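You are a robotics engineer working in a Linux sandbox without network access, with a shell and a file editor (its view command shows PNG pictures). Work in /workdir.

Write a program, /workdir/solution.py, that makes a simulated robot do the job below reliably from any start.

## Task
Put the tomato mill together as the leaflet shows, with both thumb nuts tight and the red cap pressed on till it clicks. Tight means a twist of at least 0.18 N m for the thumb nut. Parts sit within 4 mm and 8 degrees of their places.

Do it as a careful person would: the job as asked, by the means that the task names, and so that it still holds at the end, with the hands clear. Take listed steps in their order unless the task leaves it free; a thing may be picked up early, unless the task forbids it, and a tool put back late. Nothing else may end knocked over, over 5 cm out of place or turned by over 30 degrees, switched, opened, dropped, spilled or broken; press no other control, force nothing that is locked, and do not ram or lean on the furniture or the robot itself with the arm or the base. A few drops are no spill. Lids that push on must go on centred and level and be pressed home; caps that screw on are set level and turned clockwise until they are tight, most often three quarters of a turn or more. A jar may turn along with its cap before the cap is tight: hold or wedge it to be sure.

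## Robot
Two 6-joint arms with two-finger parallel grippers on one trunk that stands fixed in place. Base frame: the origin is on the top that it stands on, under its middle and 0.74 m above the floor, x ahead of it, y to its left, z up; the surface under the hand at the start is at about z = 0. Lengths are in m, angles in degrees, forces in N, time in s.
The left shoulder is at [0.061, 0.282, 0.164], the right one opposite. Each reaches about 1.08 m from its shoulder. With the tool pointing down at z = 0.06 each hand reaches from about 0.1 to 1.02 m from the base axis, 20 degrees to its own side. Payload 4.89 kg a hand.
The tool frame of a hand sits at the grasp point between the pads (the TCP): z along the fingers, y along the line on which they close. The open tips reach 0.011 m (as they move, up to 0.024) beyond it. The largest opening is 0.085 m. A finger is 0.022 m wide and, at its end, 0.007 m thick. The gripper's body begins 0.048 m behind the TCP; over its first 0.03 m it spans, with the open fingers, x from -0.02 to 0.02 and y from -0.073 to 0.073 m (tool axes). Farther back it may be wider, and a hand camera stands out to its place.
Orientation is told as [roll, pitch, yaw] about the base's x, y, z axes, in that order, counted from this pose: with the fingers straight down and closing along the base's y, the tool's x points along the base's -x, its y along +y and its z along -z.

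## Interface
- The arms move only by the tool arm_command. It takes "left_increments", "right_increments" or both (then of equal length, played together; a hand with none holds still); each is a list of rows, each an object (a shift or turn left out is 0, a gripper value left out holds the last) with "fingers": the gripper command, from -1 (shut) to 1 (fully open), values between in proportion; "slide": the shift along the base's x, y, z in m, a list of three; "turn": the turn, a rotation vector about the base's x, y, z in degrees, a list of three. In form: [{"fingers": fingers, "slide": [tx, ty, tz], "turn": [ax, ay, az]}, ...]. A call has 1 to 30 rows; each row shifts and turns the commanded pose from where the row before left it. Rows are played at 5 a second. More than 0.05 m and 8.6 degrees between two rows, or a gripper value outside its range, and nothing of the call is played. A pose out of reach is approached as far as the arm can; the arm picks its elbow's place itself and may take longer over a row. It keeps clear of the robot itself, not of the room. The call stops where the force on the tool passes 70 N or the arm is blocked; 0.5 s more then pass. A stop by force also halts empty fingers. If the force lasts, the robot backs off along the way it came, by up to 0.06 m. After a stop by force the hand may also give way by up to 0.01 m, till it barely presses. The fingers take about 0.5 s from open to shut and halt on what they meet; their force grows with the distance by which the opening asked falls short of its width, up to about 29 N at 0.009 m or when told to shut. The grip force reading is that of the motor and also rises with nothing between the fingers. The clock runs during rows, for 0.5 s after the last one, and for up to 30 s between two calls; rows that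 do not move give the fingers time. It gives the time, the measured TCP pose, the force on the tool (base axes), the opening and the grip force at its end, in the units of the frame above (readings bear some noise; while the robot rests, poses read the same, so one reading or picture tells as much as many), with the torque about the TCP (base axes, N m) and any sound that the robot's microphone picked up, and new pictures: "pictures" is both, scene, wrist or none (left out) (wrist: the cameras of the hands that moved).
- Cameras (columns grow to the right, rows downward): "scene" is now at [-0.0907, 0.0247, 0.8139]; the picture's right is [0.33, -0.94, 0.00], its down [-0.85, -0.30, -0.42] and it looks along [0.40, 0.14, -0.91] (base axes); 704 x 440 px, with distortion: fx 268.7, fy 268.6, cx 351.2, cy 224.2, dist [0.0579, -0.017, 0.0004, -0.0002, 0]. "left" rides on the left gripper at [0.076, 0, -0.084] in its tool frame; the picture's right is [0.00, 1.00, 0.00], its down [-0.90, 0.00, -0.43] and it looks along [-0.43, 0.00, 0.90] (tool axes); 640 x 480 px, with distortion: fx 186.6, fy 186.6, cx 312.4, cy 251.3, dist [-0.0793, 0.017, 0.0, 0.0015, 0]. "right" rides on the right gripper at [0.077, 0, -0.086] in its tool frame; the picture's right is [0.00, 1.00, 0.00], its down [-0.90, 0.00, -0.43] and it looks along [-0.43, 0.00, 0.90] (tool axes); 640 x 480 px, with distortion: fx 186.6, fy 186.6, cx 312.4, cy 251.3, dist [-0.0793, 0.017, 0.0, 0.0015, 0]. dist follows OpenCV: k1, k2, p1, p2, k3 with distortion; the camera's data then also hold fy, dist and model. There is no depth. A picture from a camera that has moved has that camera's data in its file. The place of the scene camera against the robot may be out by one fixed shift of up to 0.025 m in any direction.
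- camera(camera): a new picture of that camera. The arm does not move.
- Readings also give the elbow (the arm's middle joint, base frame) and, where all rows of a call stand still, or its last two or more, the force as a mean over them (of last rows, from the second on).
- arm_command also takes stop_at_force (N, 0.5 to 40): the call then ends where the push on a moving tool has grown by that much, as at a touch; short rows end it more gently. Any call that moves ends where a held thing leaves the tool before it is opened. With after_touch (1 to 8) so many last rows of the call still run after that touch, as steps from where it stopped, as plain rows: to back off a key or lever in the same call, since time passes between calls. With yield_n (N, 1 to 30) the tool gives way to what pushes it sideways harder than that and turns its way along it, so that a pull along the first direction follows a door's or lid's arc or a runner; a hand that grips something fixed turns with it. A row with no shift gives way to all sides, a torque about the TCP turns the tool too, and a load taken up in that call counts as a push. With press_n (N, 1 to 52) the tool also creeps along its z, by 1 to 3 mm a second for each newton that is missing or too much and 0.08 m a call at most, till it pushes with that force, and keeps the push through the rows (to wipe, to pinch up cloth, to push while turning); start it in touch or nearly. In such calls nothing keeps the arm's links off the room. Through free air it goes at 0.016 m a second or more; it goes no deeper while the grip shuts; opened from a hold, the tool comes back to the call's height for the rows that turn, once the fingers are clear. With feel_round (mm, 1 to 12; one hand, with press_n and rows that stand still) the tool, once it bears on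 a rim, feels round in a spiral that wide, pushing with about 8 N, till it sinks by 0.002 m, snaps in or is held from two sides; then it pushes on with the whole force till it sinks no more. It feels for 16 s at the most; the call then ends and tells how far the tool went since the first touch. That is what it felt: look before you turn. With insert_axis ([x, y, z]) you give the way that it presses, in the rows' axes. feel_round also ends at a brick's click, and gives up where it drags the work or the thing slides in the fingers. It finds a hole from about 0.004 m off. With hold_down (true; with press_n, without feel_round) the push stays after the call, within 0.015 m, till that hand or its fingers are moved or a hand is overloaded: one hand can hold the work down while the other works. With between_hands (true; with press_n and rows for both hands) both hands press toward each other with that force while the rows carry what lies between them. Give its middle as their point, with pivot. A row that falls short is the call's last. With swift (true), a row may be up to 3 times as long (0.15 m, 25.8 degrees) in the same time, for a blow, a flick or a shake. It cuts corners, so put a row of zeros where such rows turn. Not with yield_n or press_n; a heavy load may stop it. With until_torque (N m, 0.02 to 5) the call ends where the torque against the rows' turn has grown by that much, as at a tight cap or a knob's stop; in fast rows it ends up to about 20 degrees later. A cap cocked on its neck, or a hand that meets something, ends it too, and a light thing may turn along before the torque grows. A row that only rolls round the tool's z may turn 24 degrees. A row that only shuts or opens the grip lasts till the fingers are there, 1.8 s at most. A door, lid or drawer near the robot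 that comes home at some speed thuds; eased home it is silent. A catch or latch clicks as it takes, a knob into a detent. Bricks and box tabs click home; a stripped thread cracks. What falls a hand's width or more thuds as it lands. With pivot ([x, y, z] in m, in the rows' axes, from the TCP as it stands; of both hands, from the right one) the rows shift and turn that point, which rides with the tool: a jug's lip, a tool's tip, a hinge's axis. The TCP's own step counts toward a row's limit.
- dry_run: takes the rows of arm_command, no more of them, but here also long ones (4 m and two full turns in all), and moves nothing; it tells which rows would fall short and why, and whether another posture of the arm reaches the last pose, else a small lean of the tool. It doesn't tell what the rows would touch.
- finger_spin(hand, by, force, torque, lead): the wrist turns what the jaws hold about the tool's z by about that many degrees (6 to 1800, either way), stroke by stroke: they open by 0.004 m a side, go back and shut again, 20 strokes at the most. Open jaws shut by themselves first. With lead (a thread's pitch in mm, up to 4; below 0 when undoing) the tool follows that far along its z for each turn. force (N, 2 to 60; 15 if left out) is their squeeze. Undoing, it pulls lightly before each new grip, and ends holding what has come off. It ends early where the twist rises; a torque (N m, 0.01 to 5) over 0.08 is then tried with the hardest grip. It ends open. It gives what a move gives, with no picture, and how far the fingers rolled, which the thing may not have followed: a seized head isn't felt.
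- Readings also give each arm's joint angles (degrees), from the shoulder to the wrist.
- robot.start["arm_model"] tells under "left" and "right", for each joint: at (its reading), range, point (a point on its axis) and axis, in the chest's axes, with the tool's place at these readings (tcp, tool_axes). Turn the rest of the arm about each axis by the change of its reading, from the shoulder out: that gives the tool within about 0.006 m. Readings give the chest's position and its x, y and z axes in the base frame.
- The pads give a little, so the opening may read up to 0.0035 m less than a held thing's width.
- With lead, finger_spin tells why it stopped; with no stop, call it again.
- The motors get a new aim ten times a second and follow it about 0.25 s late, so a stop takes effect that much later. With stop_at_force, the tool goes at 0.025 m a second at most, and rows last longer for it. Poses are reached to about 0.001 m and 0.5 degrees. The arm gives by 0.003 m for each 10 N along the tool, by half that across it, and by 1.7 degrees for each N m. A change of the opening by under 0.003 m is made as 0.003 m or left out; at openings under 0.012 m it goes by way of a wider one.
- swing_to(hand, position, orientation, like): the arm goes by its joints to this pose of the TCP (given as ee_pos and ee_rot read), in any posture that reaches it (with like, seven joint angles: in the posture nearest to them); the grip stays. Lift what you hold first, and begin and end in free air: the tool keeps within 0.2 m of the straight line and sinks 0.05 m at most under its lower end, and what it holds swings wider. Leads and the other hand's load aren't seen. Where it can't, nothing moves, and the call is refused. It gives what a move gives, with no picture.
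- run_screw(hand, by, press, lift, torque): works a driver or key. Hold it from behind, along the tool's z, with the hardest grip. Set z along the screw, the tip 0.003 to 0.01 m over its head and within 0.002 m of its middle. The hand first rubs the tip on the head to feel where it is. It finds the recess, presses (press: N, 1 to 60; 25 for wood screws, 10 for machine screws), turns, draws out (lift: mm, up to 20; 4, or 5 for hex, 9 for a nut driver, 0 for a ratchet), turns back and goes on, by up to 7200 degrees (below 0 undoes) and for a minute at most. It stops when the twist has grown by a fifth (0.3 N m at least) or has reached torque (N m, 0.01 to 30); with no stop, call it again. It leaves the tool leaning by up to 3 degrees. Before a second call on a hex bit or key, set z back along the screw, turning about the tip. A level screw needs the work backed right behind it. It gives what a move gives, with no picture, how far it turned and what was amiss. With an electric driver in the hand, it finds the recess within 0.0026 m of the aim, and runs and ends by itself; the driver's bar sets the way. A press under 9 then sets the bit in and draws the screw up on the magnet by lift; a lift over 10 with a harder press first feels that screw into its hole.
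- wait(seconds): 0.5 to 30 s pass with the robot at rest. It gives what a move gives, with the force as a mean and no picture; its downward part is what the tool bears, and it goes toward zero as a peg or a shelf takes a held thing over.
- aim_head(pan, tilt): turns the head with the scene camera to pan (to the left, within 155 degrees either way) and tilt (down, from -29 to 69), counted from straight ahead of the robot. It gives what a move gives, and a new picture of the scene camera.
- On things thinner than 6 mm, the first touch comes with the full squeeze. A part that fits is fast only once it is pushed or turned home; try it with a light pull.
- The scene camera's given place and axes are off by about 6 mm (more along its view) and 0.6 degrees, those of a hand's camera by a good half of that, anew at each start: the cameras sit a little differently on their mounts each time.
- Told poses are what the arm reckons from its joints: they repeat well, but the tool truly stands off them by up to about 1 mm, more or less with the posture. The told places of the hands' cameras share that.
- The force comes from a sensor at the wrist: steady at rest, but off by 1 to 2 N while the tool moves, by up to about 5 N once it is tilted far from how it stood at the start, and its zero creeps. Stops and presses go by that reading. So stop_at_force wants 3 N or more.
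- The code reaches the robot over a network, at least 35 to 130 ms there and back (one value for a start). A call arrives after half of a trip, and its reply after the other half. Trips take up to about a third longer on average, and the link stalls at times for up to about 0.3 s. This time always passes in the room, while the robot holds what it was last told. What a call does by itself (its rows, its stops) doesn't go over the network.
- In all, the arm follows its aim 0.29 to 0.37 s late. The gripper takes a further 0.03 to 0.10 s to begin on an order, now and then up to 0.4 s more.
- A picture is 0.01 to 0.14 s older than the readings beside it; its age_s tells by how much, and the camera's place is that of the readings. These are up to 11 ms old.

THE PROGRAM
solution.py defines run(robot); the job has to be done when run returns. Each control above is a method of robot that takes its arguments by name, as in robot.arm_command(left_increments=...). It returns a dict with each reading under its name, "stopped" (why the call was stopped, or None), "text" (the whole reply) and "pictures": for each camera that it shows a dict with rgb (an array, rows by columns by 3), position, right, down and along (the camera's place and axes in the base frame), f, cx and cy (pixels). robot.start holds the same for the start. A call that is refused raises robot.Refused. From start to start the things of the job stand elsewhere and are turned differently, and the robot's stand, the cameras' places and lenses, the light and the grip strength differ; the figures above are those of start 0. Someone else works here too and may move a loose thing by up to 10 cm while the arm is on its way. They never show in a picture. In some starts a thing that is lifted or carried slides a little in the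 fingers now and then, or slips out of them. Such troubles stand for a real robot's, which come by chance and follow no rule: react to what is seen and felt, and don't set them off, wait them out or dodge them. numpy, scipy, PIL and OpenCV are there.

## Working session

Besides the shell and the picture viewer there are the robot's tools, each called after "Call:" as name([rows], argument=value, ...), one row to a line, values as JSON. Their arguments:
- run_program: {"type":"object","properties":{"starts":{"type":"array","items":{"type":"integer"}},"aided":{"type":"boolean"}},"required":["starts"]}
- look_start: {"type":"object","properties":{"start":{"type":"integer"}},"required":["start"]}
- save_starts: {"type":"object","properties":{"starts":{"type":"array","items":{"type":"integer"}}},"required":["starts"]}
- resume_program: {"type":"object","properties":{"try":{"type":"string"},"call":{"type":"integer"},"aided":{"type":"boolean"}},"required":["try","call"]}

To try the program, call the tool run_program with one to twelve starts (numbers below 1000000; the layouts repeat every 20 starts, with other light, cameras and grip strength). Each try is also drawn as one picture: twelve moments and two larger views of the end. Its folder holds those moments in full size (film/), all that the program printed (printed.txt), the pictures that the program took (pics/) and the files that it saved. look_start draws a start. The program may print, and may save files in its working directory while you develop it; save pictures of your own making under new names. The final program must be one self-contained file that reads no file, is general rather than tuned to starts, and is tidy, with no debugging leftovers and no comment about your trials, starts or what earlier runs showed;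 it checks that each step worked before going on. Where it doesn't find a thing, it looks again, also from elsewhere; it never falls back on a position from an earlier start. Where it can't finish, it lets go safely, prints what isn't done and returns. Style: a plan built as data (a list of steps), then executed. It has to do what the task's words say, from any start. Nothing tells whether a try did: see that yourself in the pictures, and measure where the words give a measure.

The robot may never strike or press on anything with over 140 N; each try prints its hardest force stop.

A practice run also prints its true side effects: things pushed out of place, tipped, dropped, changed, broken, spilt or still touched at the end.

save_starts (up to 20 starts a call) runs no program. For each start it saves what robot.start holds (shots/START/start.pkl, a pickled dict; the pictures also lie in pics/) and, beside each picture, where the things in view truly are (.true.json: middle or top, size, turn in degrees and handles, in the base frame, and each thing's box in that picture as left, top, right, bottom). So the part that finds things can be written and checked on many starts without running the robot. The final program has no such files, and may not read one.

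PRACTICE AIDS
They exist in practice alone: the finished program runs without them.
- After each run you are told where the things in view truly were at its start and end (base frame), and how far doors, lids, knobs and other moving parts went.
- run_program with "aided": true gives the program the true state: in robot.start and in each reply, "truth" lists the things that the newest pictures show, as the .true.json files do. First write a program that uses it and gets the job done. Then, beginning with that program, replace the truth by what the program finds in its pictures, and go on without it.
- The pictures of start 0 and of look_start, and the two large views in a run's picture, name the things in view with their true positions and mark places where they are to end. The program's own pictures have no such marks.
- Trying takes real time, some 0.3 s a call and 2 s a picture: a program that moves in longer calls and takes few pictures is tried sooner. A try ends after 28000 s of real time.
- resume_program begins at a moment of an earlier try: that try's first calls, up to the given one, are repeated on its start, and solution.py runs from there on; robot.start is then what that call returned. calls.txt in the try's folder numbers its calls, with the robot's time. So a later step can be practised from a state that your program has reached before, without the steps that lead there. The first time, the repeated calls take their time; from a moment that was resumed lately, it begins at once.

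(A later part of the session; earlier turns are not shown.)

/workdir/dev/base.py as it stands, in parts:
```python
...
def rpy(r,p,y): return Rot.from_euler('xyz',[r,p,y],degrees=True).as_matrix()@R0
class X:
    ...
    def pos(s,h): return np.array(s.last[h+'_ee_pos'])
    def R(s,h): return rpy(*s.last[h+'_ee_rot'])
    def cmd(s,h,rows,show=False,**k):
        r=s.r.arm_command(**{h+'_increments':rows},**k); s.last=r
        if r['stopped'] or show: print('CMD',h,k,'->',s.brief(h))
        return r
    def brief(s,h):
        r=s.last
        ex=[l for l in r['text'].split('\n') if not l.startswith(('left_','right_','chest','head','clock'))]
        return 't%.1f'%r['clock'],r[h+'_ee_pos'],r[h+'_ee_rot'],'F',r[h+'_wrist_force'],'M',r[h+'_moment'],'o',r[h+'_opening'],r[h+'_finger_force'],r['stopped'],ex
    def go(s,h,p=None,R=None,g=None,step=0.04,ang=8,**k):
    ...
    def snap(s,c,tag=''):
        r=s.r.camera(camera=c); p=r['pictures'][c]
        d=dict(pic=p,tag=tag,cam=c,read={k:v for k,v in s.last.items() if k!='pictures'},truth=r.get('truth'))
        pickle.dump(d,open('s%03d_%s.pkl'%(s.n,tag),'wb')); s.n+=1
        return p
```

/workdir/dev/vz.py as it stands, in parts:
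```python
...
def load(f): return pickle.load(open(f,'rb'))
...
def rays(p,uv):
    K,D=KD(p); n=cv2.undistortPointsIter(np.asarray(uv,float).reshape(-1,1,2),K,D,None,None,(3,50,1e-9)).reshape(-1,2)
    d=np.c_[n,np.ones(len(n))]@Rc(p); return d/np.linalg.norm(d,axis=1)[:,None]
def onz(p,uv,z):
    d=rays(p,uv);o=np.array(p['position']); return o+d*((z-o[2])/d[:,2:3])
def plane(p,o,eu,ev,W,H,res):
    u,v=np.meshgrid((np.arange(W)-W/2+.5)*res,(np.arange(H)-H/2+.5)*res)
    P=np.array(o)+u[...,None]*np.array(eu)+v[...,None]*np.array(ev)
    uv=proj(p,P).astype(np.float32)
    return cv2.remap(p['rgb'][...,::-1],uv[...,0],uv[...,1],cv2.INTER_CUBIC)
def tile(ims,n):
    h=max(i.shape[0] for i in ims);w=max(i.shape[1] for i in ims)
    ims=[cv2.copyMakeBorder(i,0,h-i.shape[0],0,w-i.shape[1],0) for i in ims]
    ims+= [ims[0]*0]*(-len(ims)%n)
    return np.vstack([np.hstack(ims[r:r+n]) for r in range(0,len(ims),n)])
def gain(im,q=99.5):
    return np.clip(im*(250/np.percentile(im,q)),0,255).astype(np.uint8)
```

View /workdir/v/a.png

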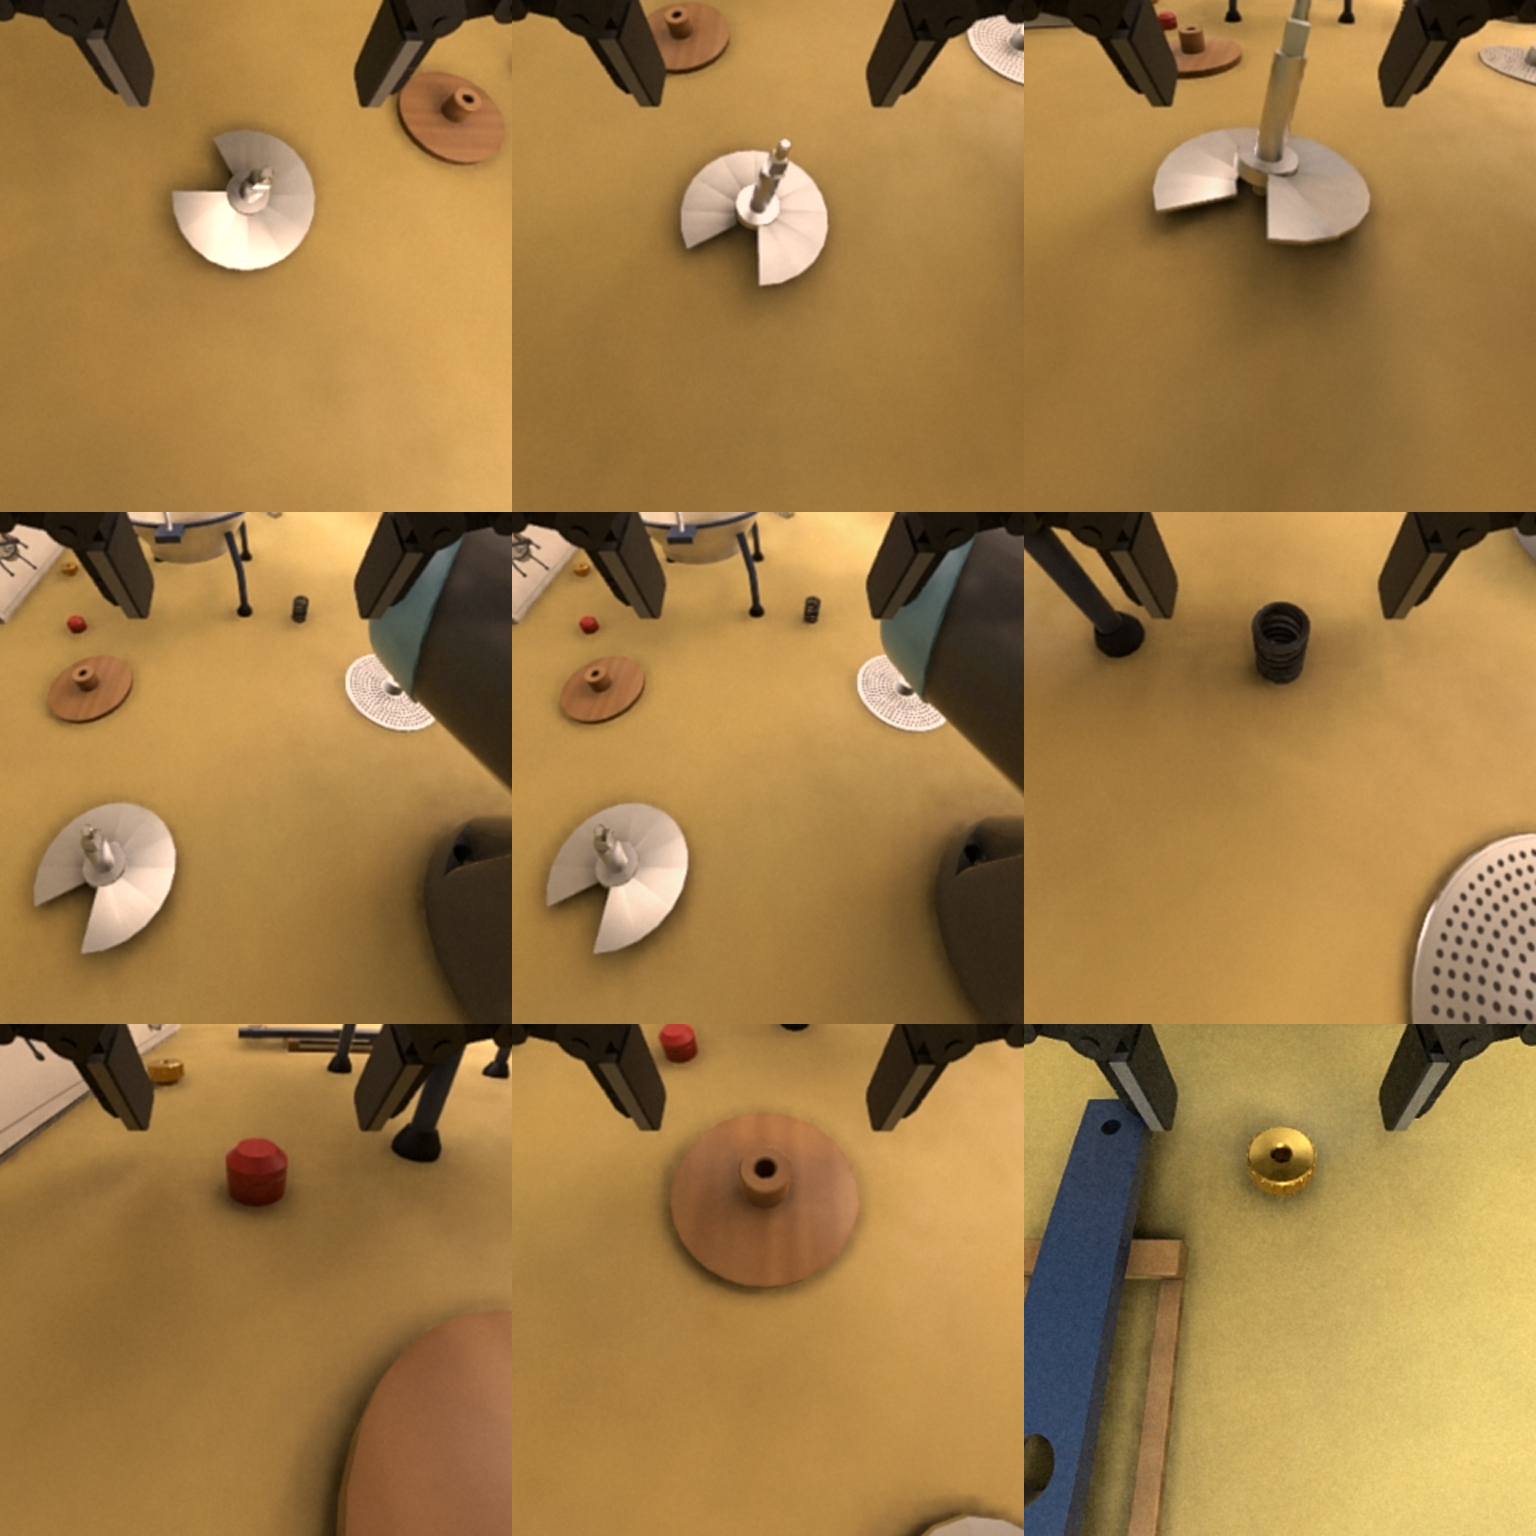

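View /workdir/v/b.png

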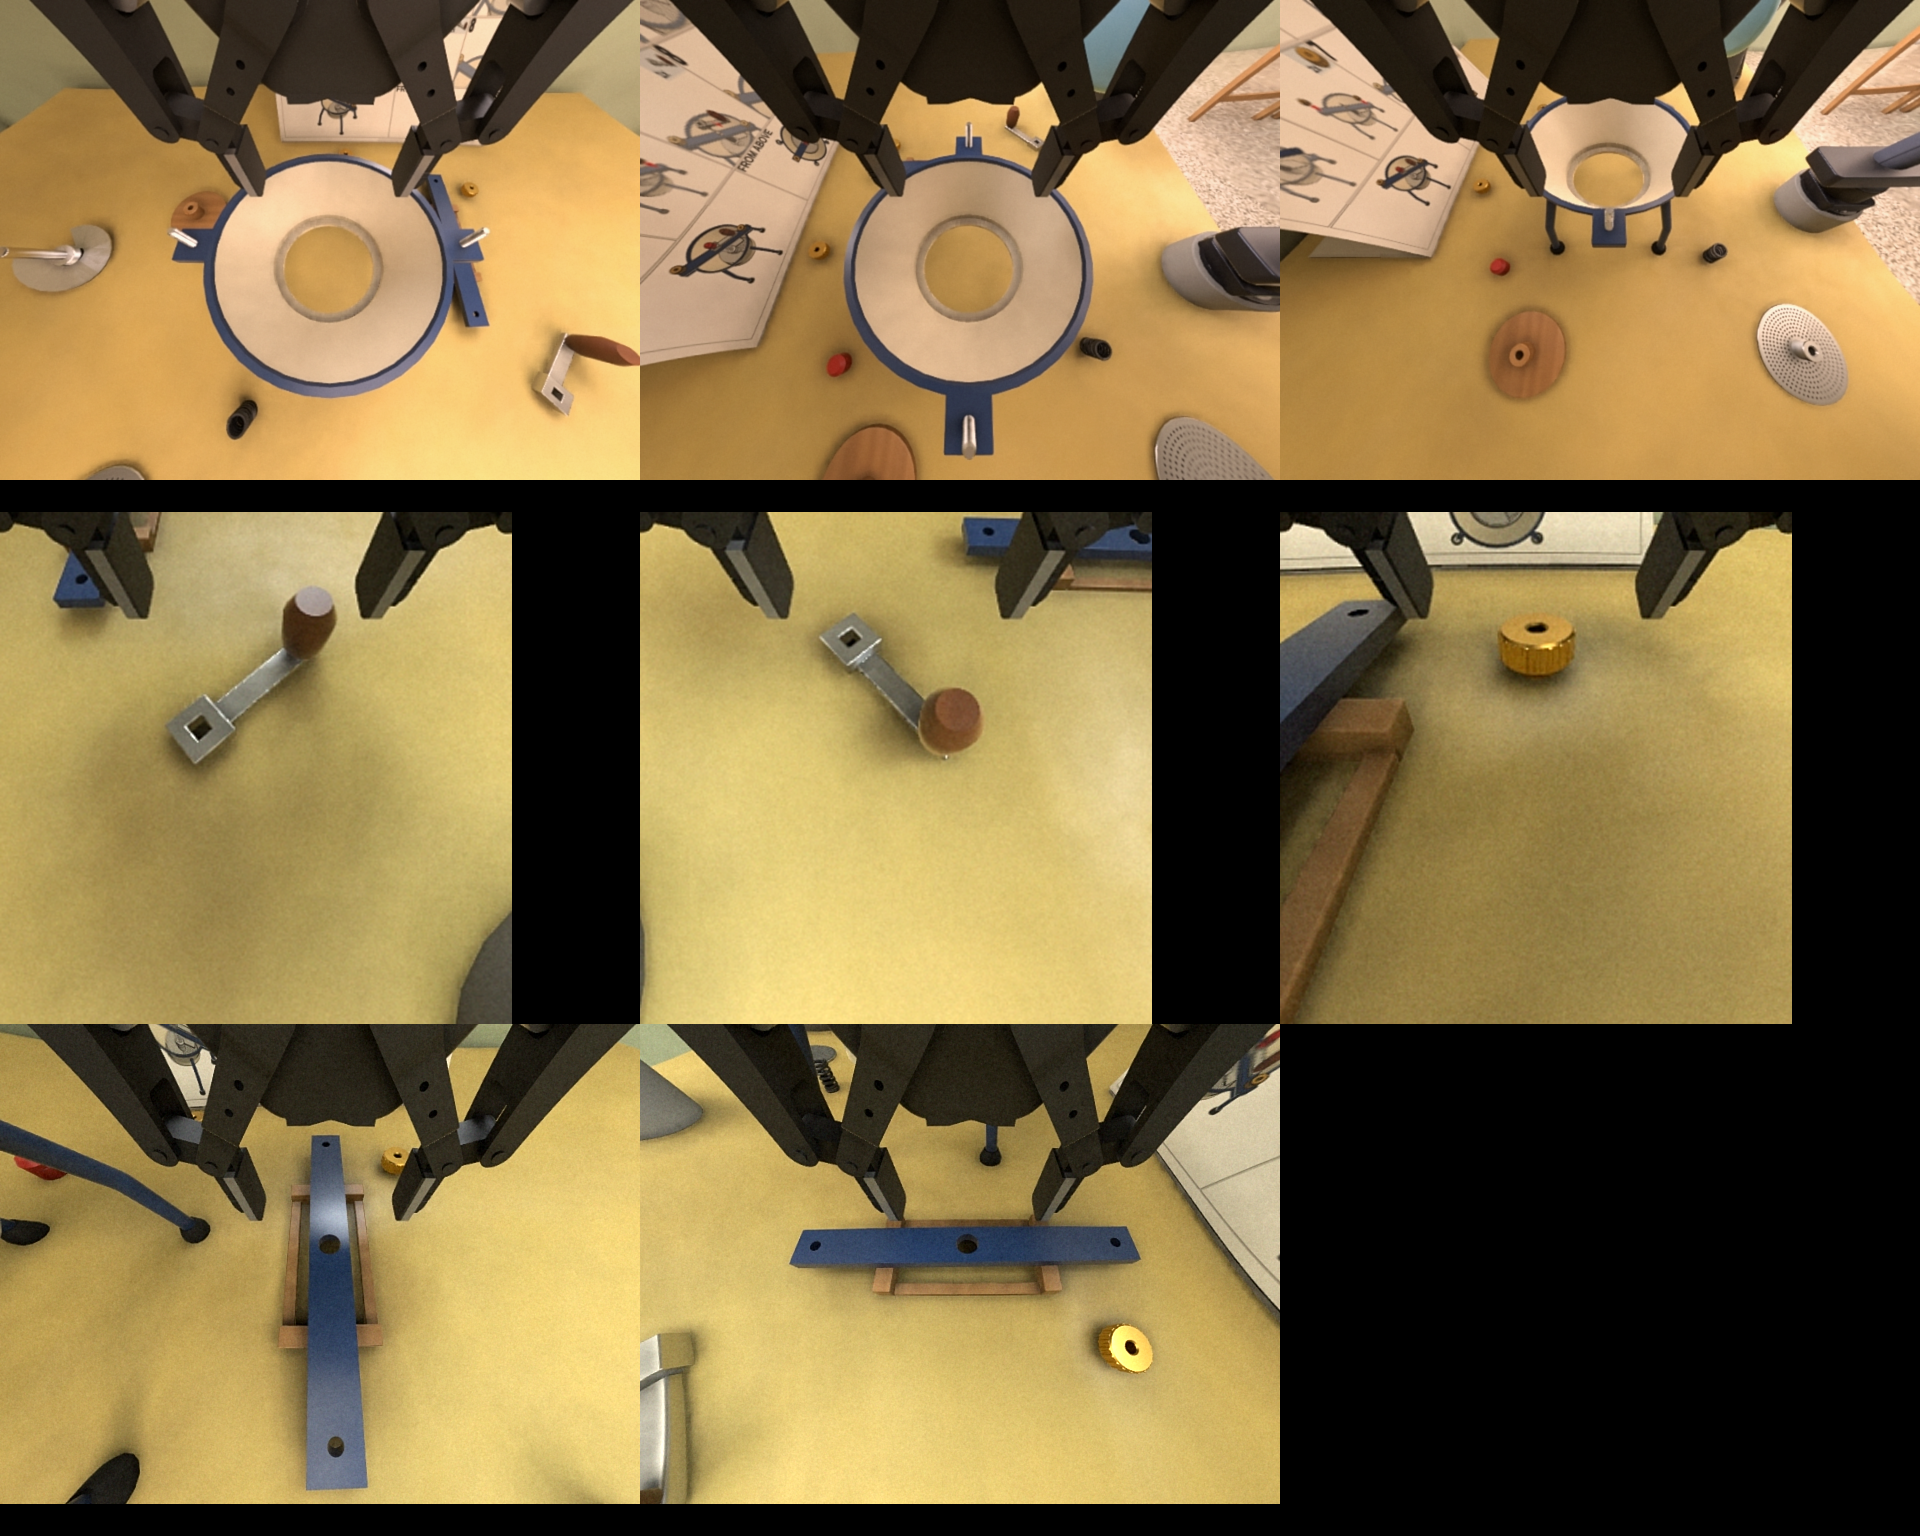

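```bash
cd /workdir; cat > solution.py <<'EOF'
import sys; sys.path.insert(0,'/workdir/dev')
from base import *
def run(robot):
    x=X(robot)
    for pan,tilt in [(0,20),(70,35),(140,35),(-70,35),(-140,35),(0,69)]:
        r=robot.aim_head(pan=pan,tilt=tilt); x.snap('scene','head')
    def dry(h,pts):
        p=x.pos(h);R=x.R(h);rows=[]
        for q,Q in pts:
            rows.append({'slide':(np.array(q)-p).tolist(),'turn':Rot.from_matrix(Q@R.T).as_rotvec(degrees=True).tolist()});p=np.array(q);R=Q
        t=time.time();r=robot.dry_run(**{h+'_increments':rows}); print(h,[np.round(q,3).tolist() for q,_ in pts],round(time.time()-t,2),{k:v for k,v in r.items()})
    dry('left',[([0.101,0.208,0.2],rpy(0,0,0)),([0.101,0.208,0.015],rpy(0,0,0))])
    dry('left',[([0.3,0.208,0.2],rpy(0,0,0)),([0.3,0.208,0.015],rpy(0,0,0))])
    dry('right',[([0.101,0.208,0.2],rpy(0,0,0)),([0.101,0.208,0.015],rpy(0,0,0))])
    # swing left arm back along an arc
    for a in (0,45,90,135,):
        p=[0.06+0.38*np.cos(np.radians(a)),0.42+0.38*np.sin(np.radians(a)),0.36]
        x.go('left',p,rpy(0,0,a),show=True); print(x.last['left_joint angles'])
    x.snap('scene','head')
    x.go('right',[0.3,0.0,0.3],rpy(0,0,60),show=True)
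    for tgt in [(0.101,0.208),(0.068,0.179),(0.083,0.25),(0.15,0.288),(0.192,0.381),(0.207,0.441),(0.114,0.074)]:
      for yw in (0,90,170):
        dry('right',[([*tgt,0.2],rpy(0,0,yw)),([*tgt,0.015],rpy(0,0,yw))])
    x.go('right',[0.101,0.208,0.2],rpy(0,0,90),show=True)
    x.go('right',[0.101,0.228,0.04],rpy(0,0,90),show=True)
    print(x.last['text'])
    x.snap('right','sieve');x.snap('scene','head')
EOF
```

```text
(no output)
```

Call:
run_program(starts=[12])

```text
start 12: the program ran to its end; ended at 34 s after 46 calls; force stops 0; side effects: none; picture: runs/005_start12/film.png
truly, at the start (base frame, m): sieve plate middle [0.101, 0.208, 0.01], turned -70.0 degrees; mill paddle middle [0.357, 0.372, 0.044], turned 91.0 degrees; coil spring middle [0.193, 0.087, 0.016], turned 75.0 degrees; mill bridge middle [0.391, -0.182, 0.016], turned 0.0 degrees; mill crank middle [0.229, -0.281, 0.023], turned -48.0 degrees; thumb nut middle [0.483, -0.245, 0.008], turned -107.0 degrees; thumb nut middle [0.555, -0.033, 0.008], turned 49.0 degrees; crank cap middle [0.489, 0.104, 0.009], turned 72.0 degrees; leaflet middle [0.698, -0.118, 0.133], turned -90.0 degrees; mill bowl middle [0.34, 0.0, 0.077], turned -90.0 degrees; bridge holder middle [0.391, -0.182, 0.006], turned -90.0 degrees; paddle holder middle [0.435, 0.205, 0.014], turned -90.0 degrees
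truly, at the end (base frame, m): sieve plate middle [0.101, 0.208, 0.01], turned -70.0 degrees; mill paddle middle [0.357, 0.372, 0.044], turned 91.0 degrees; coil spring middle [0.193, 0.087, 0.016], turned 75.0 degrees; mill bridge middle [0.391, -0.182, 0.016], turned 0.0 degrees; mill crank middle [0.229, -0.281, 0.023], turned -48.0 degrees; thumb nut middle [0.483, -0.245, 0.008], turned -107.0 degrees; thumb nut middle [0.555, -0.033, 0.008], turned 49.0 degrees; crank cap middle [0.489, 0.104, 0.009], turned 72.0 degrees; mill bowl middle [0.34, 0.0, 0.077], turned -90.0 degrees; paddle holder middle [0.435, 0.205, 0.014], turned -90.0 degrees
degrees; no clear posture reaches the last pose from here)', 'right hand would fall short': 'row 1, 2 (row 1: the arm would meet the other arm; short by 0.144 m and 9.0 degrees; no clear posture reaches the last pose from here)', 'pictures': {}}
right [[0.207, 0.441, 0.2], [0.207, 0.441, 0.015]] 0.94 {'stopped': None, 'text': 'right hand would fall short: row 1, 2 (row 1: the arm would meet the other arm; short by 0.145 m and 34.0 degrees; no clear posture reaches the last pose from here; it does with the tool turned by [15.0, -3.0, 0.0] degrees about the base axes)', 'right hand would fall short': 'row 1, 2 (row 1: the arm would meet the other arm; short by 0.145 m and 34.0 degrees; no clear posture reaches the last pose from here; it does with the tool turned by [15.0, -3.0, 0.0] degrees about the base axes)', 'pictures': {}}
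right [[0.114, 0.074, 0.2], [0.114, 0.074, 0.015]] 0.44 {'stopped': None, 'text': 'every row is in reach', 'every row is in reach': '', 'pictures': {}}
right [[0.114, 0.074, 0.2], [0.114, 0.074, 0.015]] 0.42 {'stopped': None, 'text': 'every row is in reach', 'every row is in reach': '', 'pictures': {}}
right [[0.114, 0.074, 0.2], [0.114, 0.074, 0.015]] 0.44 {'stopped': None, 'text': 'every row is in reach', 'every row is in reach': '', 'pictures': {}}
CMD right {} -> ('t31.8', [0.1008, 0.208, 0.1998], [0.0, -0.2, 90.0], 'F', [-0.1, -0.5, 0.2], 'M', [0.09, -0.03, 0.0], 'o', 0.0853, 0.0, None, ["right joints allow a turn about the tool's z of: [190.0, -160.0]"])
CMD right {} -> ('t33.5', [0.1012, 0.2277, 0.0402], [0.2, 0.0, 89.9], 'F', [0.0, 0.1, 0.1], 'M', [0.0, -0.01, 0.01], 'o', 0.0853, 0.1, None, ["right joints allow a turn about the tool's z of: [190.0, -160.0]"])
clock: 33.5
left_ee_pos: [-0.2082, 0.6884, 0.3599]
left_ee_rot: [-0.2, -0.2, 135.2]
left_wrist_force: [0.0, 0.3, -0.1]
left_moment: [-0.02, 0.01, -0.01]
left_opening: 0.0853
left_finger_force: 0.1
left_joint angles: [-155.8, -18.7, 0.0, 103.6, 85.0, 89.7, -20.7]
left_elbow: [0.187, 0.3708, 0.5668]
right_ee_pos: [0.1012, 0.2277, 0.0402]
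right_ee_rot: [0.2, 0.0, 89.9]
right_wrist_force: [0.0, 0.1, 0.1]
right_moment: [0.0, -0.01, 0.01]
right_opening: 0.0853
right_finger_force: 0.1
right_joint angles: [74.4, 32.2, 0.0, 95.9, 128.0, 89.8, -15.6]
right_elbow: [0.1141, -0.2, 0.5239]
right joints allow a turn about the tool's z of: [190.0, -160.0]
chest position: [0.0001, 0.0001, 0.164]
chest axes: [[1.0, 0.0, 0.0], [0.0, 1.0, 0.0], [0.0, 0.0, 1.0]]
head pan, tilt: [0.1, 68.8]
```

```bash
cd /workdir; sed -e "s/, '[a-z ]* hand would fall short.*//; s/, 'every row.*//; s/{'stopped': None, 'text'://" runs/005_start12/printed.txt | head -36 | cut -c1-260; python3 -c "
import sys;sys.path.insert(0,'dev')
from vz import *
fs=sorted(glob.glob('runs/005_start12/s0*.pkl'))
ims=[gain(load(f)['pic']['rgb'][:,:,::-1]) for f in fs]
cv2.imwrite('v/a.png',cv2.resize(tile(ims,3),None,fx=.8,fy=.8,interpolation=cv2.INTER_AREA))
"
```

```text
left [[0.101, 0.208, 0.2], [0.101, 0.208, 0.015]] 0.44  "left hand would fall short: row 2 (row 2: the arm would meet the robot's body; short by 0.046 m and 0.0 degrees; another posture of the arm reaches the last pose)"
left [[0.3, 0.208, 0.2], [0.3, 0.208, 0.015]] 0.35  'every row is in reach'
right [[0.101, 0.208, 0.2], [0.101, 0.208, 0.015]] 0.43  'right hand would fall short: row 2 (row 2: the arm would meet the other arm; short by 0.176 m and 0.0 degrees; no clear posture reaches the last pose from here; it does with the tool turned by [11.0, 11
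CMD left {} -> ('t17.0', [0.4394, 0.4204, 0.3598], [-0.2, 0.0, -0.1], 'F', [0.2, 0.2, 0.1], 'M', [-0.01, 0.02, 0.01], 'o', 0.0853, 0.1, None, ["left joints allow a turn about the tool's z of: [150.0, -190.0]"])
[-20.9, -18.6, 0.0, 103.5, 84.8, 89.8, -21.0]
CMD left {} -> ('t19.5', [0.3289, 0.6883, 0.36], [-0.1, -0.2, 45.0], 'F', [0.4, -0.1, -0.2], 'M', [0.03, 0.06, 0.01], 'o', 0.0853, 0.2, None, ["left joints allow a turn about the tool's z of: [150.0, -190.0]"])
[-65.7, -18.7, 0.0, 103.5, 85.0, 89.9, -20.7]
CMD left {} -> ('t21.9', [0.0604, 0.8, 0.3603], [0.4, 0.3, 90.3], 'F', [0.3, 0.0, -0.2], 'M', [0.03, 0.05, -0.01], 'o', 0.0853, 0.1, None, ["left joints allow a turn about the tool's z of: [150.0, -190.0]"])
[-110.3, -18.3, 0.0, 103.2, 84.7, 90.4, -20.0]
CMD left {} -> ('t24.3', [-0.2082, 0.6885, 0.3599], [-0.2, -0.2, 134.7], 'F', [0.1, 0.1, 0.1], 'M', [0.0, 0.02, -0.01], 'o', 0.0853, 0.0, None, ["left joints allow a turn about the tool's z of: [150.0, -190.0]"])
[-155.8, -18.7, 0.0, 103.6, 85.0, 89.7, -21.2]
CMD right {} -> ('t27.0', [0.3, -0.0008, 0.2993], [-0.2, 0.2, 60.1], 'F', [0.0, -0.6, -0.2], 'M', [0.1, -0.02, 0.02], 'o', 0.0853, 0.2, None, ["right joints allow a turn about the tool's z of: [190.0, -160.0]"])
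right [[0.101, 0.208, 0.2], [0.101, 0.208, 0.015]] 0.34  'every row is in reach'
right [[0.101, 0.208, 0.2], [0.101, 0.208, 0.015]] 0.31  'every row is in reach'
right [[0.101, 0.208, 0.2], [0.101, 0.208, 0.015]] 0.36  'every row is in reach'
right [[0.068, 0.179, 0.2], [0.068, 0.179, 0.015]] 0.39  'every row is in reach'
right [[0.068, 0.179, 0.2], [0.068, 0.179, 0.015]] 0.33  'every row is in reach'
right [[0.068, 0.179, 0.2], [0.068, 0.179, 0.015]] 0.34  'every row is in reach'
right [[0.083, 0.25, 0.2], [0.083, 0.25, 0.015]] 0.53  'every row is in reach'
right [[0.083, 0.25, 0.2], [0.083, 0.25, 0.015]] 0.31  'every row is in reach'
right [[0.083, 0.25, 0.2], [0.083, 0.25, 0.015]] 0.32  'every row is in reach'
right [[0.15, 0.288, 0.2], [0.15, 0.288, 0.015]] 0.43  "right hand would fall short: row 2 (row 2: the arm would meet the robot's body; short by 0.025 m and 0.0 degrees; no clear posture reaches the last pose from here; it does with the tool turned by [-11.0, 
right [[0.15, 0.288, 0.2], [0.15, 0.288, 0.015]] 0.3  'every row is in reach'
right [[0.15, 0.288, 0.2], [0.15, 0.288, 0.015]] 0.27  'every row is in reach'
right [[0.192, 0.381, 0.2], [0.192, 0.381, 0.015]] 0.46  'right hand would fall short: row 1, 2 (row 1: the arm would meet the other arm; short by 0.074 m and 11.0 degrees; no clear posture reaches the last pose from here; it does with the tool turned by [0.0,
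right [[0.192, 0.381, 0.2], [0.192, 0.381, 0.015]] 0.43  'right hand would fall short: row 1, 2 (row 1: the arm would meet the other arm; short by 0.075 m and 5.0 degrees; no clear posture reaches the last pose from here)'
right [[0.192, 0.381, 0.2], [0.192, 0.381, 0.015]] 0.45  'right hand would fall short: row 1, 2 (row 1: the arm would meet the other arm; short by 0.077 m and 21.0 degrees; another posture of the arm reaches the last pose)'
right [[0.207, 0.441, 0.2], [0.207, 0.441, 0.015]] 0.55  'right hand would fall short: row 1, 2 (row 1: the arm would meet the other arm; short by 0.146 m and 19.0 degrees; no clear posture reaches the last pose from here; it does with the tool turned by [21.0
right [[0.207, 0.441, 0.2], [0.207, 0.441, 0.015]] 0.7  'right hand would fall short: row 1, 2 (row 1: the arm would meet the other arm; short by 0.144 m and 9.0 degrees; no clear posture reaches the last pose from here)'
right [[0.207, 0.441, 0.2], [0.207, 0.441, 0.015]] 0.94  'right hand would fall short: row 1, 2 (row 1: the arm would meet the other arm; short by 0.145 m and 34.0 degrees; no clear posture reaches the last pose from here; it does with the tool turned by [15.0
right [[0.114, 0.074, 0.2], [0.114, 0.074, 0.015]] 0.44  'every row is in reach'
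right [[0.114, 0.074, 0.2], [0.114, 0.074, 0.015]] 0.42  'every row is in reach'
right [[0.114, 0.074, 0.2], [0.114, 0.074, 0.015]] 0.44  'every row is in reach'
CMD right {} -> ('t31.8', [0.1008, 0.208, 0.1998], [0.0, -0.2, 90.0], 'F', [-0.1, -0.5, 0.2], 'M', [0.09, -0.03, 0.0], 'o', 0.0853, 0.0, None, ["right joints allow a turn about the tool's z of: [190.0, -160.0]"])
CMD right {} -> ('t33.5', [0.1012, 0.2277, 0.0402], [0.2, 0.0, 89.9], 'F', [0.0, 0.1, 0.1], 'M', [0.0, -0.01, 0.01], 'o', 0.0853, 0.1, None, ["right joints allow a turn about the tool's z of: [190.0, -160.0]"])
clock: 33.5
```

View /workdir/v/a.png

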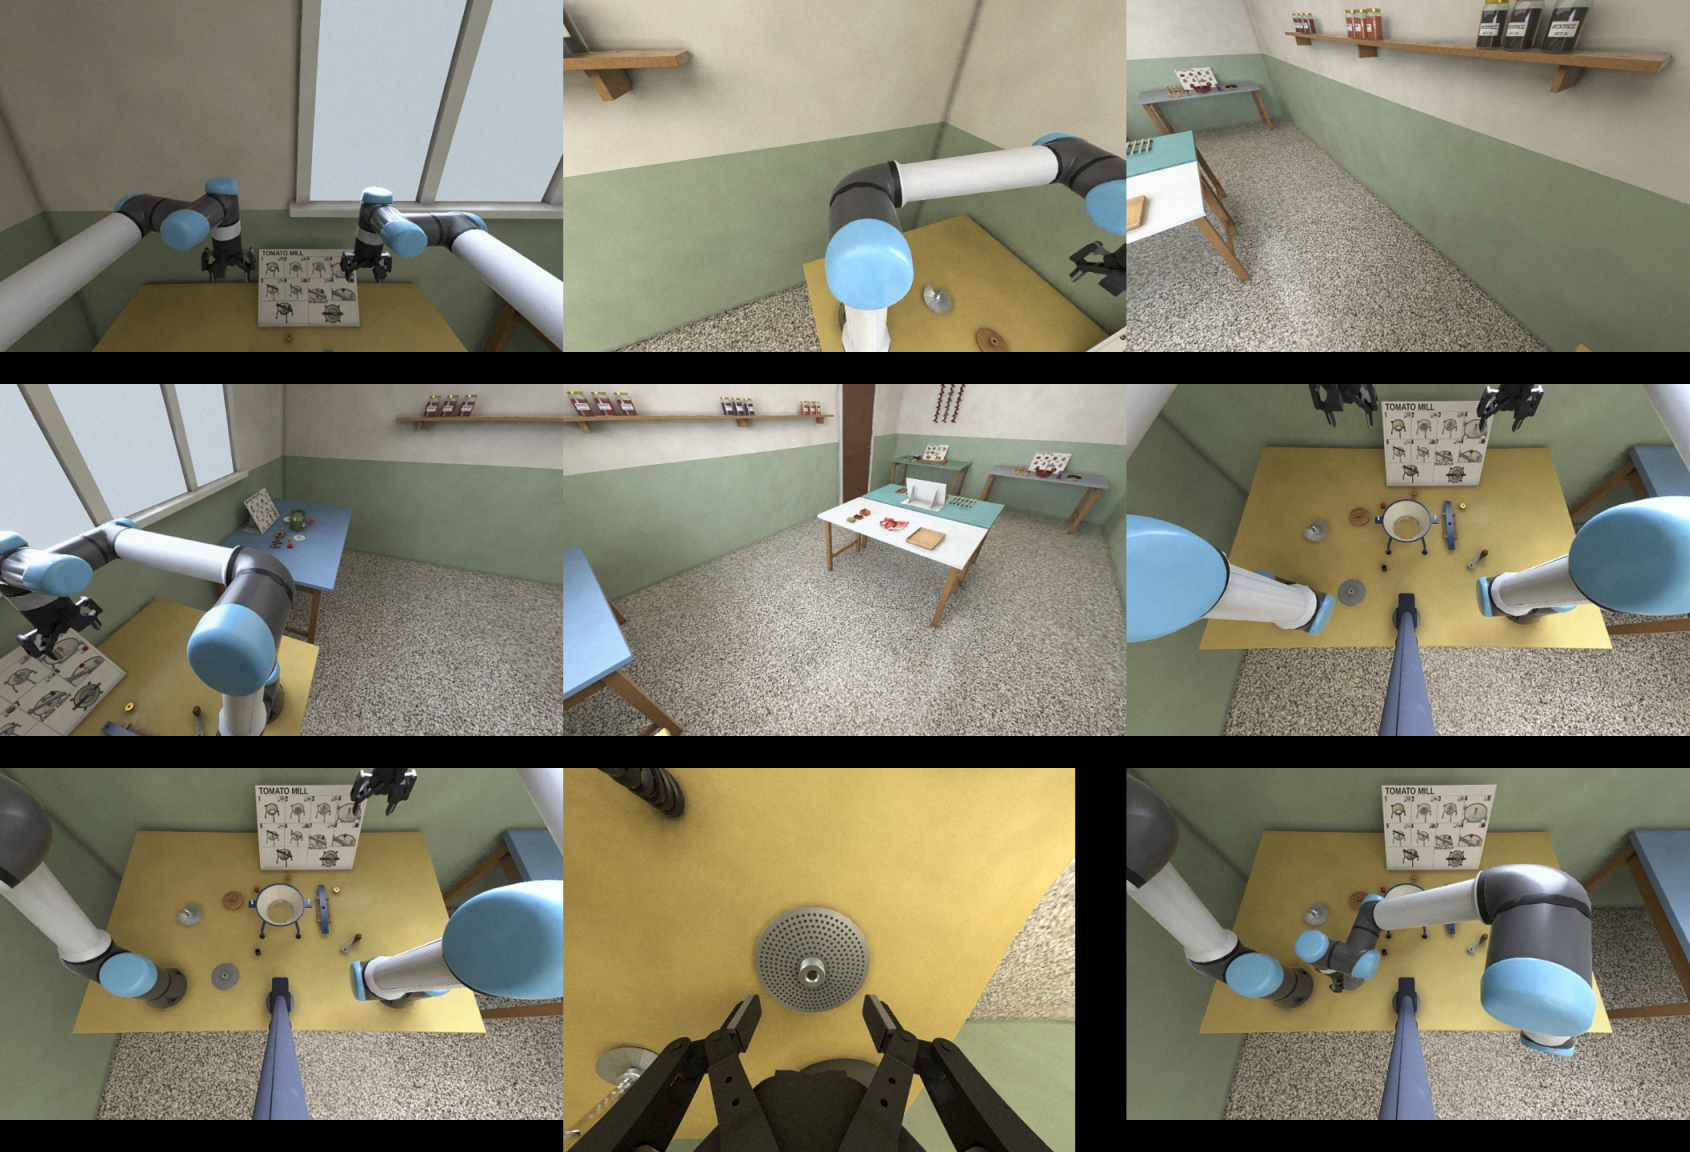

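```bash
cd /workdir; python3 -c "
import sys;sys.path.insert(0,'dev')
from vz import *
fs=sorted(glob.glob('runs/005_start12/s0*.pkl'))
P=[load(f)['pic'] for f in fs]
s=1/.8
p=P[6]
print(onz(p,np.array([[137,830-768],[420,833-768],[74,1032-768],[486,1032-768]])*s,0).round(3))
print('floor-left wall',onz(p,np.array([[118,1034-768],[92,1119-768]])*s,-0.74).round(3))
p=P[2];print('floor-left wall',onz(p,np.array([[1290-1126,122],[1553-1126,350]])*s,-0.74).round(3))
p=P[3];print(onz(p,np.array([[560,583-384],[350,551-384]])*s,-0.74).round(3))
p=P[0];d=rays(p,np.array([[45,212]])*s);print(d,p['position'])
p=P[1];d=rays(p,np.array([[945-563,122]])*s);print(d,p['position'])
ims=[]
for k in range(20):
    d=load(f'shots/{k}/start.pkl');p=d['pictures']['scene']
    im=plane(p,[0.4,0,0],[0,-1,0],[-1,0,0],400,260,0.005)
    cv2.putText(im,str(k),(5,20),0,.7,(0,0,255),2)
    ims.append(im)
    print(k,p['position'],p['f'],d['pictures']['left']['f'],d['pictures']['left']['cx'],d['pictures']['left']['cy'],d['pictures']['right']['f'],d['pictures']['right']['cx'],d['pictures']['left']['dist'][:2],d['chest position'],d['arm_model']['left']['point'][0],d['arm_model']['right']['point'][0])
cv2.imwrite('v/a.png',tile(ims,4))
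"
```

```text
[[ 0.847  0.718  0.   ]
 [ 0.831 -0.688  0.   ]
 [-0.089  0.705  0.   ]
 [-0.087 -0.699 -0.   ]]
floor-left wall [[-0.101  1.067 -0.74 ]
 [-0.548  1.083 -0.74 ]]
floor-left wall [[-5.169  1.037 -0.74 ]
 [-0.07   1.071 -0.74 ]]
[[-2.383 -2.965 -0.74 ]
 [-0.154 -2.882 -0.74 ]]
[[ 0.60749204  0.7236396  -0.32756549]] [-0.0379 -0.      0.8951]
[[ 0.68049201  0.66287388 -0.31229609]] [-0.1211  0.1065  0.8643]
0 [-0.0907  0.0247  0.8139] 268.7 186.6 312.4 251.3 186.6 312.4 [-0.0793  0.017 ] [-0.0001, -0.0001, 0.164] [0.06, 0.42, 0.0] [0.06, -0.42, 0.0]
1 [-0.0788  0.0243  0.8233] 356.7 186.6 312.4 251.3 186.6 312.4 [-0.0793  0.017 ] [-0.0001, 0.0002, 0.1639] [0.06, 0.42, 0.0] [0.06, -0.42, 0.0]
2 [-0.0799 -0.0031  0.8192] 362.7 186.6 312.4 251.3 186.6 312.4 [-0.0793  0.017 ] [0.0001, -0.0, 0.164] [0.06, 0.42, 0.0] [0.06, -0.42, 0.0]
3 [-0.0877  0.0168  0.8144] 356.5 186.6 312.4 251.3 186.6 312.4 [-0.0793  0.017 ] [-0.0, 0.0, 0.164] [0.06, 0.42, 0.0] [0.06, -0.42, 0.0]
4 [-0.0869  0.0168  0.815 ] 294.6 186.6 312.4 251.3 186.6 312.4 [-0.0793  0.017 ] [-0.0001, -0.0001, 0.1641] [0.06, 0.42, 0.0] [0.06, -0.42, 0.0]
5 [-0.088   0.0343  0.8188] 317.7 186.6 312.4 251.3 186.6 312.4 [-0.0793  0.017 ] [0.0, -0.0001, 0.1639] [0.06, 0.42, 0.0] [0.06, -0.42, 0.0]
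6 [-8.720e-02  6.000e-04  8.133e-01] 358.0 186.6 312.4 251.3 186.6 312.4 [-0.0793  0.017 ] [-0.0001, -0.0001, 0.1641] [0.06, 0.42, 0.0] [0.06, -0.42, 0.0]
7 [-0.0752  0.0076  0.8236] 274.8 186.6 312.4 251.3 186.6 312.4 [-0.0793  0.017 ] [-0.0002, -0.0003, 0.1639] [0.06, 0.42, 0.0] [0.06, -0.42, 0.0]
8 [-0.0822  0.0029  0.8173] 262.2 186.6 312.4 251.3 186.6 312.4 [-0.0793  0.017 ] [-0.0, 0.0001, 0.164] [0.06, 0.42, 0.0] [0.06, -0.42, 0.0]
9 [-0.086   0.0114  0.8148] 279.4 186.6 312.4 251.3 186.6 312.4 [-0.0793  0.017 ] [0.0001, -0.0002, 0.164] [0.06, 0.42, 0.0] [0.06, -0.42, 0.0]
10 [-0.0912  0.0127  0.8114] 261.3 186.6 312.4 251.3 186.6 312.4 [-0.0793  0.017 ] [0.0002, 0.0002, 0.164] [0.06, 0.42, 0.0] [0.06, -0.42, 0.0]
11 [-0.0828  0.0132  0.8175] 318.7 186.6 312.4 251.3 186.6 312.4 [-0.0793  0.017 ] [-0.0, -0.0002, 0.1639] [0.06, 0.42, 0.0] [0.06, -0.42, 0.0]
12 [-0.0882  0.0137  0.8136] 266.4 186.6 312.4 251.3 186.6 312.4 [-0.0793  0.017 ] [0.0001, 0.0001, 0.164] [0.06, 0.42, 0.0] [0.06, -0.42, 0.0]
13 [-0.0877  0.0183  0.8146] 295.0 186.6 312.4 251.3 186.6 312.4 [-0.0793  0.017 ] [-0.0, 0.0002, 0.1641] [0.06, 0.42, 0.0] [0.06, -0.42, 0.0]
14 [-0.0891  0.0068  0.8122] 308.1 186.6 312.4 251.3 186.6 312.4 [-0.0793  0.017 ] [0.0, -0.0002, 0.1641] [0.06, 0.42, 0.0] [0.06, -0.42, 0.0]
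15 [-0.0889 -0.0118  0.8128] 291.2 186.6 312.4 251.3 186.6 312.4 [-0.0793  0.017 ] [0.0, -0.0001, 0.164] [0.06, 0.42, 0.0] [0.06, -0.42, 0.0]
16 [-0.0823  0.0157  0.8184] 316.4 186.6 312.4 251.3 186.6 312.4 [-0.0793  0.017 ] [0.0, -0.0, 0.1641] [0.06, 0.42, 0.0] [0.06, -0.42, 0.0]
17 [-0.078   0.0034  0.8208] 267.6 186.6 312.4 251.3 186.6 312.4 [-0.0793  0.017 ] [-0.0, 0.0, 0.1641] [0.06, 0.42, 0.0] [0.06, -0.42, 0.0]
18 [-0.0817  0.0028  0.8176] 305.3 186.6 312.4 251.3 186.6 312.4 [-0.0793  0.017 ] [0.0, -0.0, 0.164] [0.06, 0.42, 0.0] [0.06, -0.42, 0.0]
19 [-0.0879 -0.0161  0.8141] 266.3 186.6 312.4 251.3 186.6 312.4 [-0.0793  0.017 ] [0.0001, -0.0001, 0.164] [0.06, 0.42, 0.0] [0.06, -0.42, 0.0]
```

View /workdir/v/a.png

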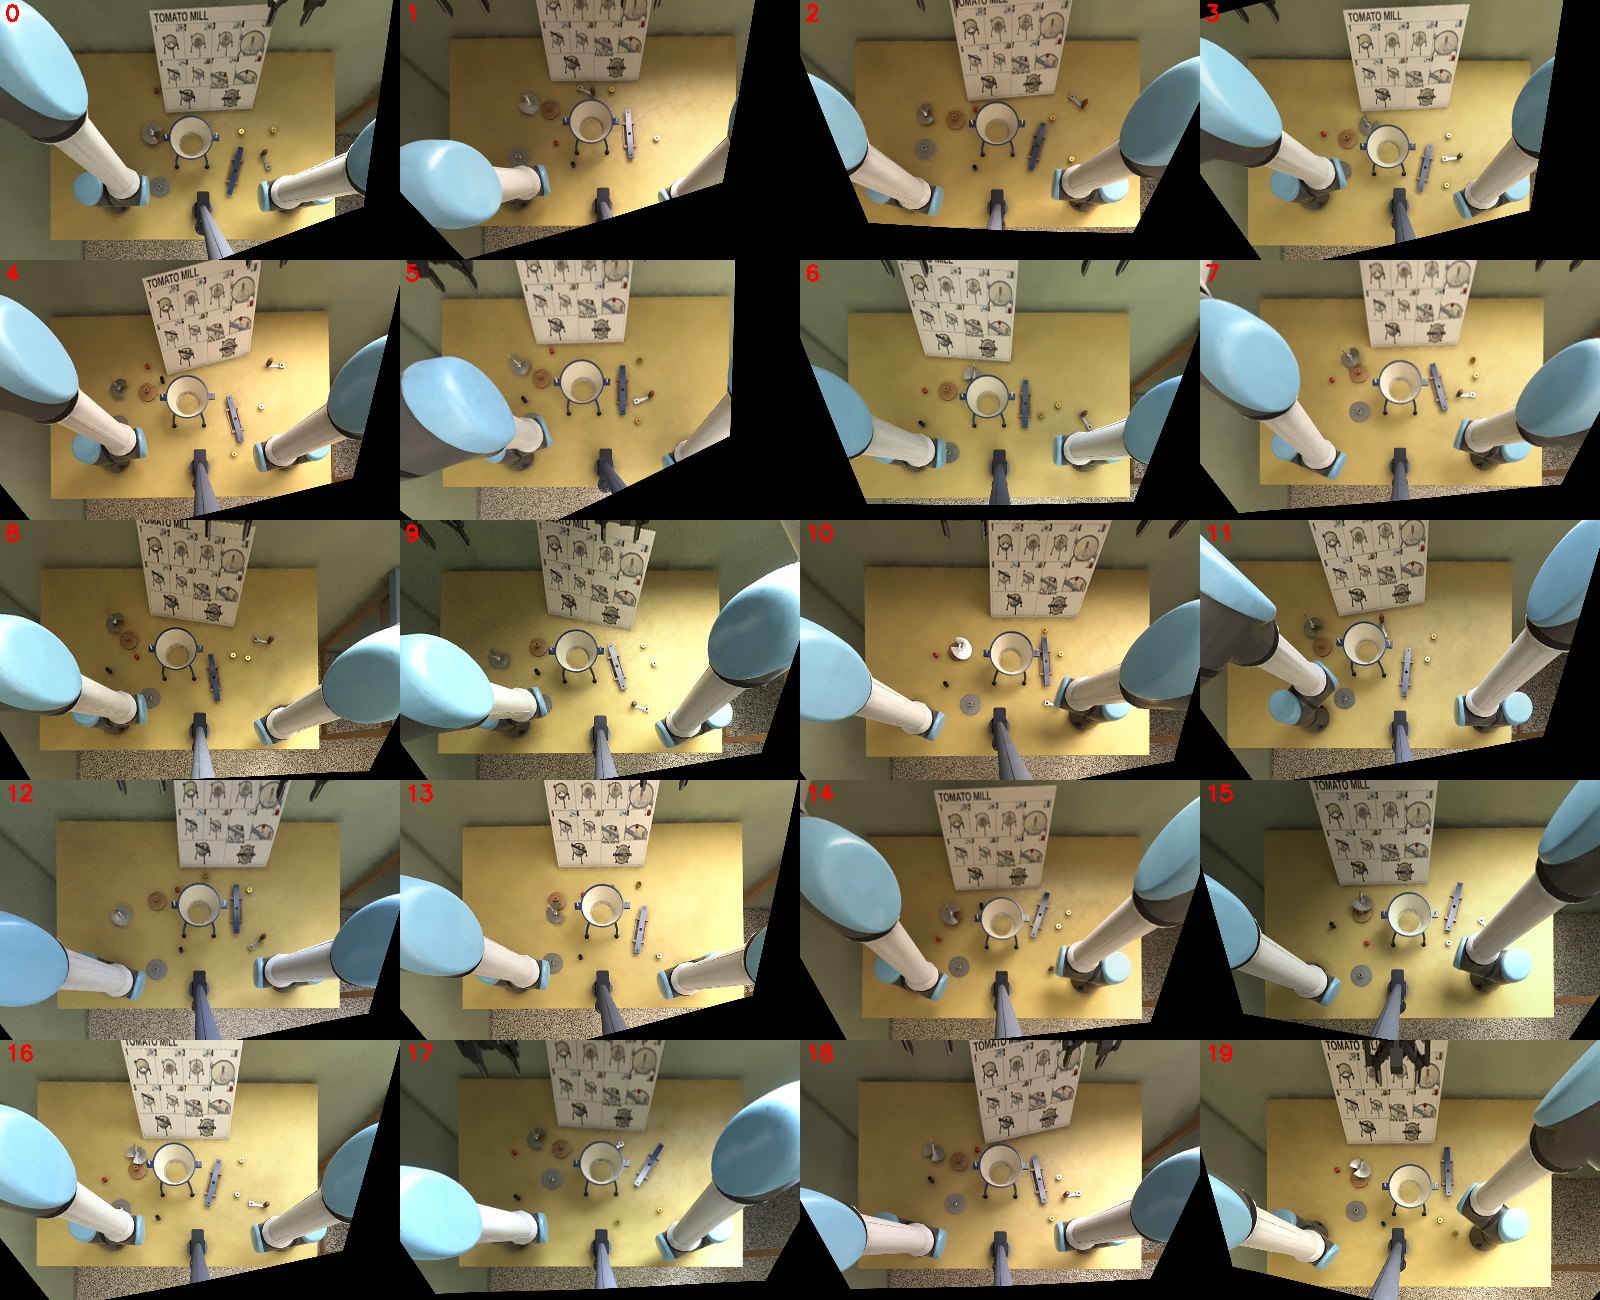

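```bash
cd /workdir; cat > solution.py <<'EOF'
import sys; sys.path.insert(0,'/workdir/dev')
from base import *
def run(robot):
    x=X(robot); h='right'
    def b(tag): print(tag,*x.brief(h))
    x.go(h,[0.45,-0.45,0.1],rpy(0,0,0)); b('go')
    for i in range(3): x.cmd(h,[{}]); b('zero')
    for i in range(4): x.cmd(h,[{'slide':[0.0003,0,0]}]); b('0.3mm')
    for i in range(3): x.cmd(h,[{'turn':[0,0,0.2]}]); b('0.2deg')
    for i in range(3): x.go(h,[0.45,-0.45,0.1],rpy(0,0,0)); b('go')
    x.last=robot.wait(seconds=1); b('wait')
    x.last=robot.wait(seconds=1); b('wait')
    for g in (1,0.3,-0.2,-0.4,-0.6,-0.8,-1):
        x.go(h,[0.45,-0.45,0.032],rpy(0,0,0))
        x.cmd(h,[{'fingers':g}]); b('fingers %s'%g)
        x.snap(h,'fing')
        x.cmd(h,[{'slide':[0,0,-0.001]}]*30,stop_at_force=3); 
        x.cmd(h,[{},{},{}]); b('zero')
    x.cmd(h,[{'slide':[0,0,-0.001]}]*3); b('down3')
    x.cmd(h,[{},{},{}]); b('zero')
    x.cmd(h,[{},{},{}]); b('zero')
    x.last=robot.wait(seconds=1); b('wait')
    x.cmd(h,[{'slide':[0,0,-0.001]}]*3); b('down3')
    x.cmd(h,[{'slide':[0,0,0.001]}]*3); b('up3')
    x.cmd(h,[{}]*10,press_n=10); b('press10')
    x.cmd(h,[{},{},{}]); b('zero')
    x.cmd(h,[{}]*10,press_n=10,feel_round=3); b('feel')
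    print(x.last['text'])
    x.go(h,[0.45,-0.45,0.1],rpy(0,0,0)); b('go')
EOF
```

```text
(no output)
```

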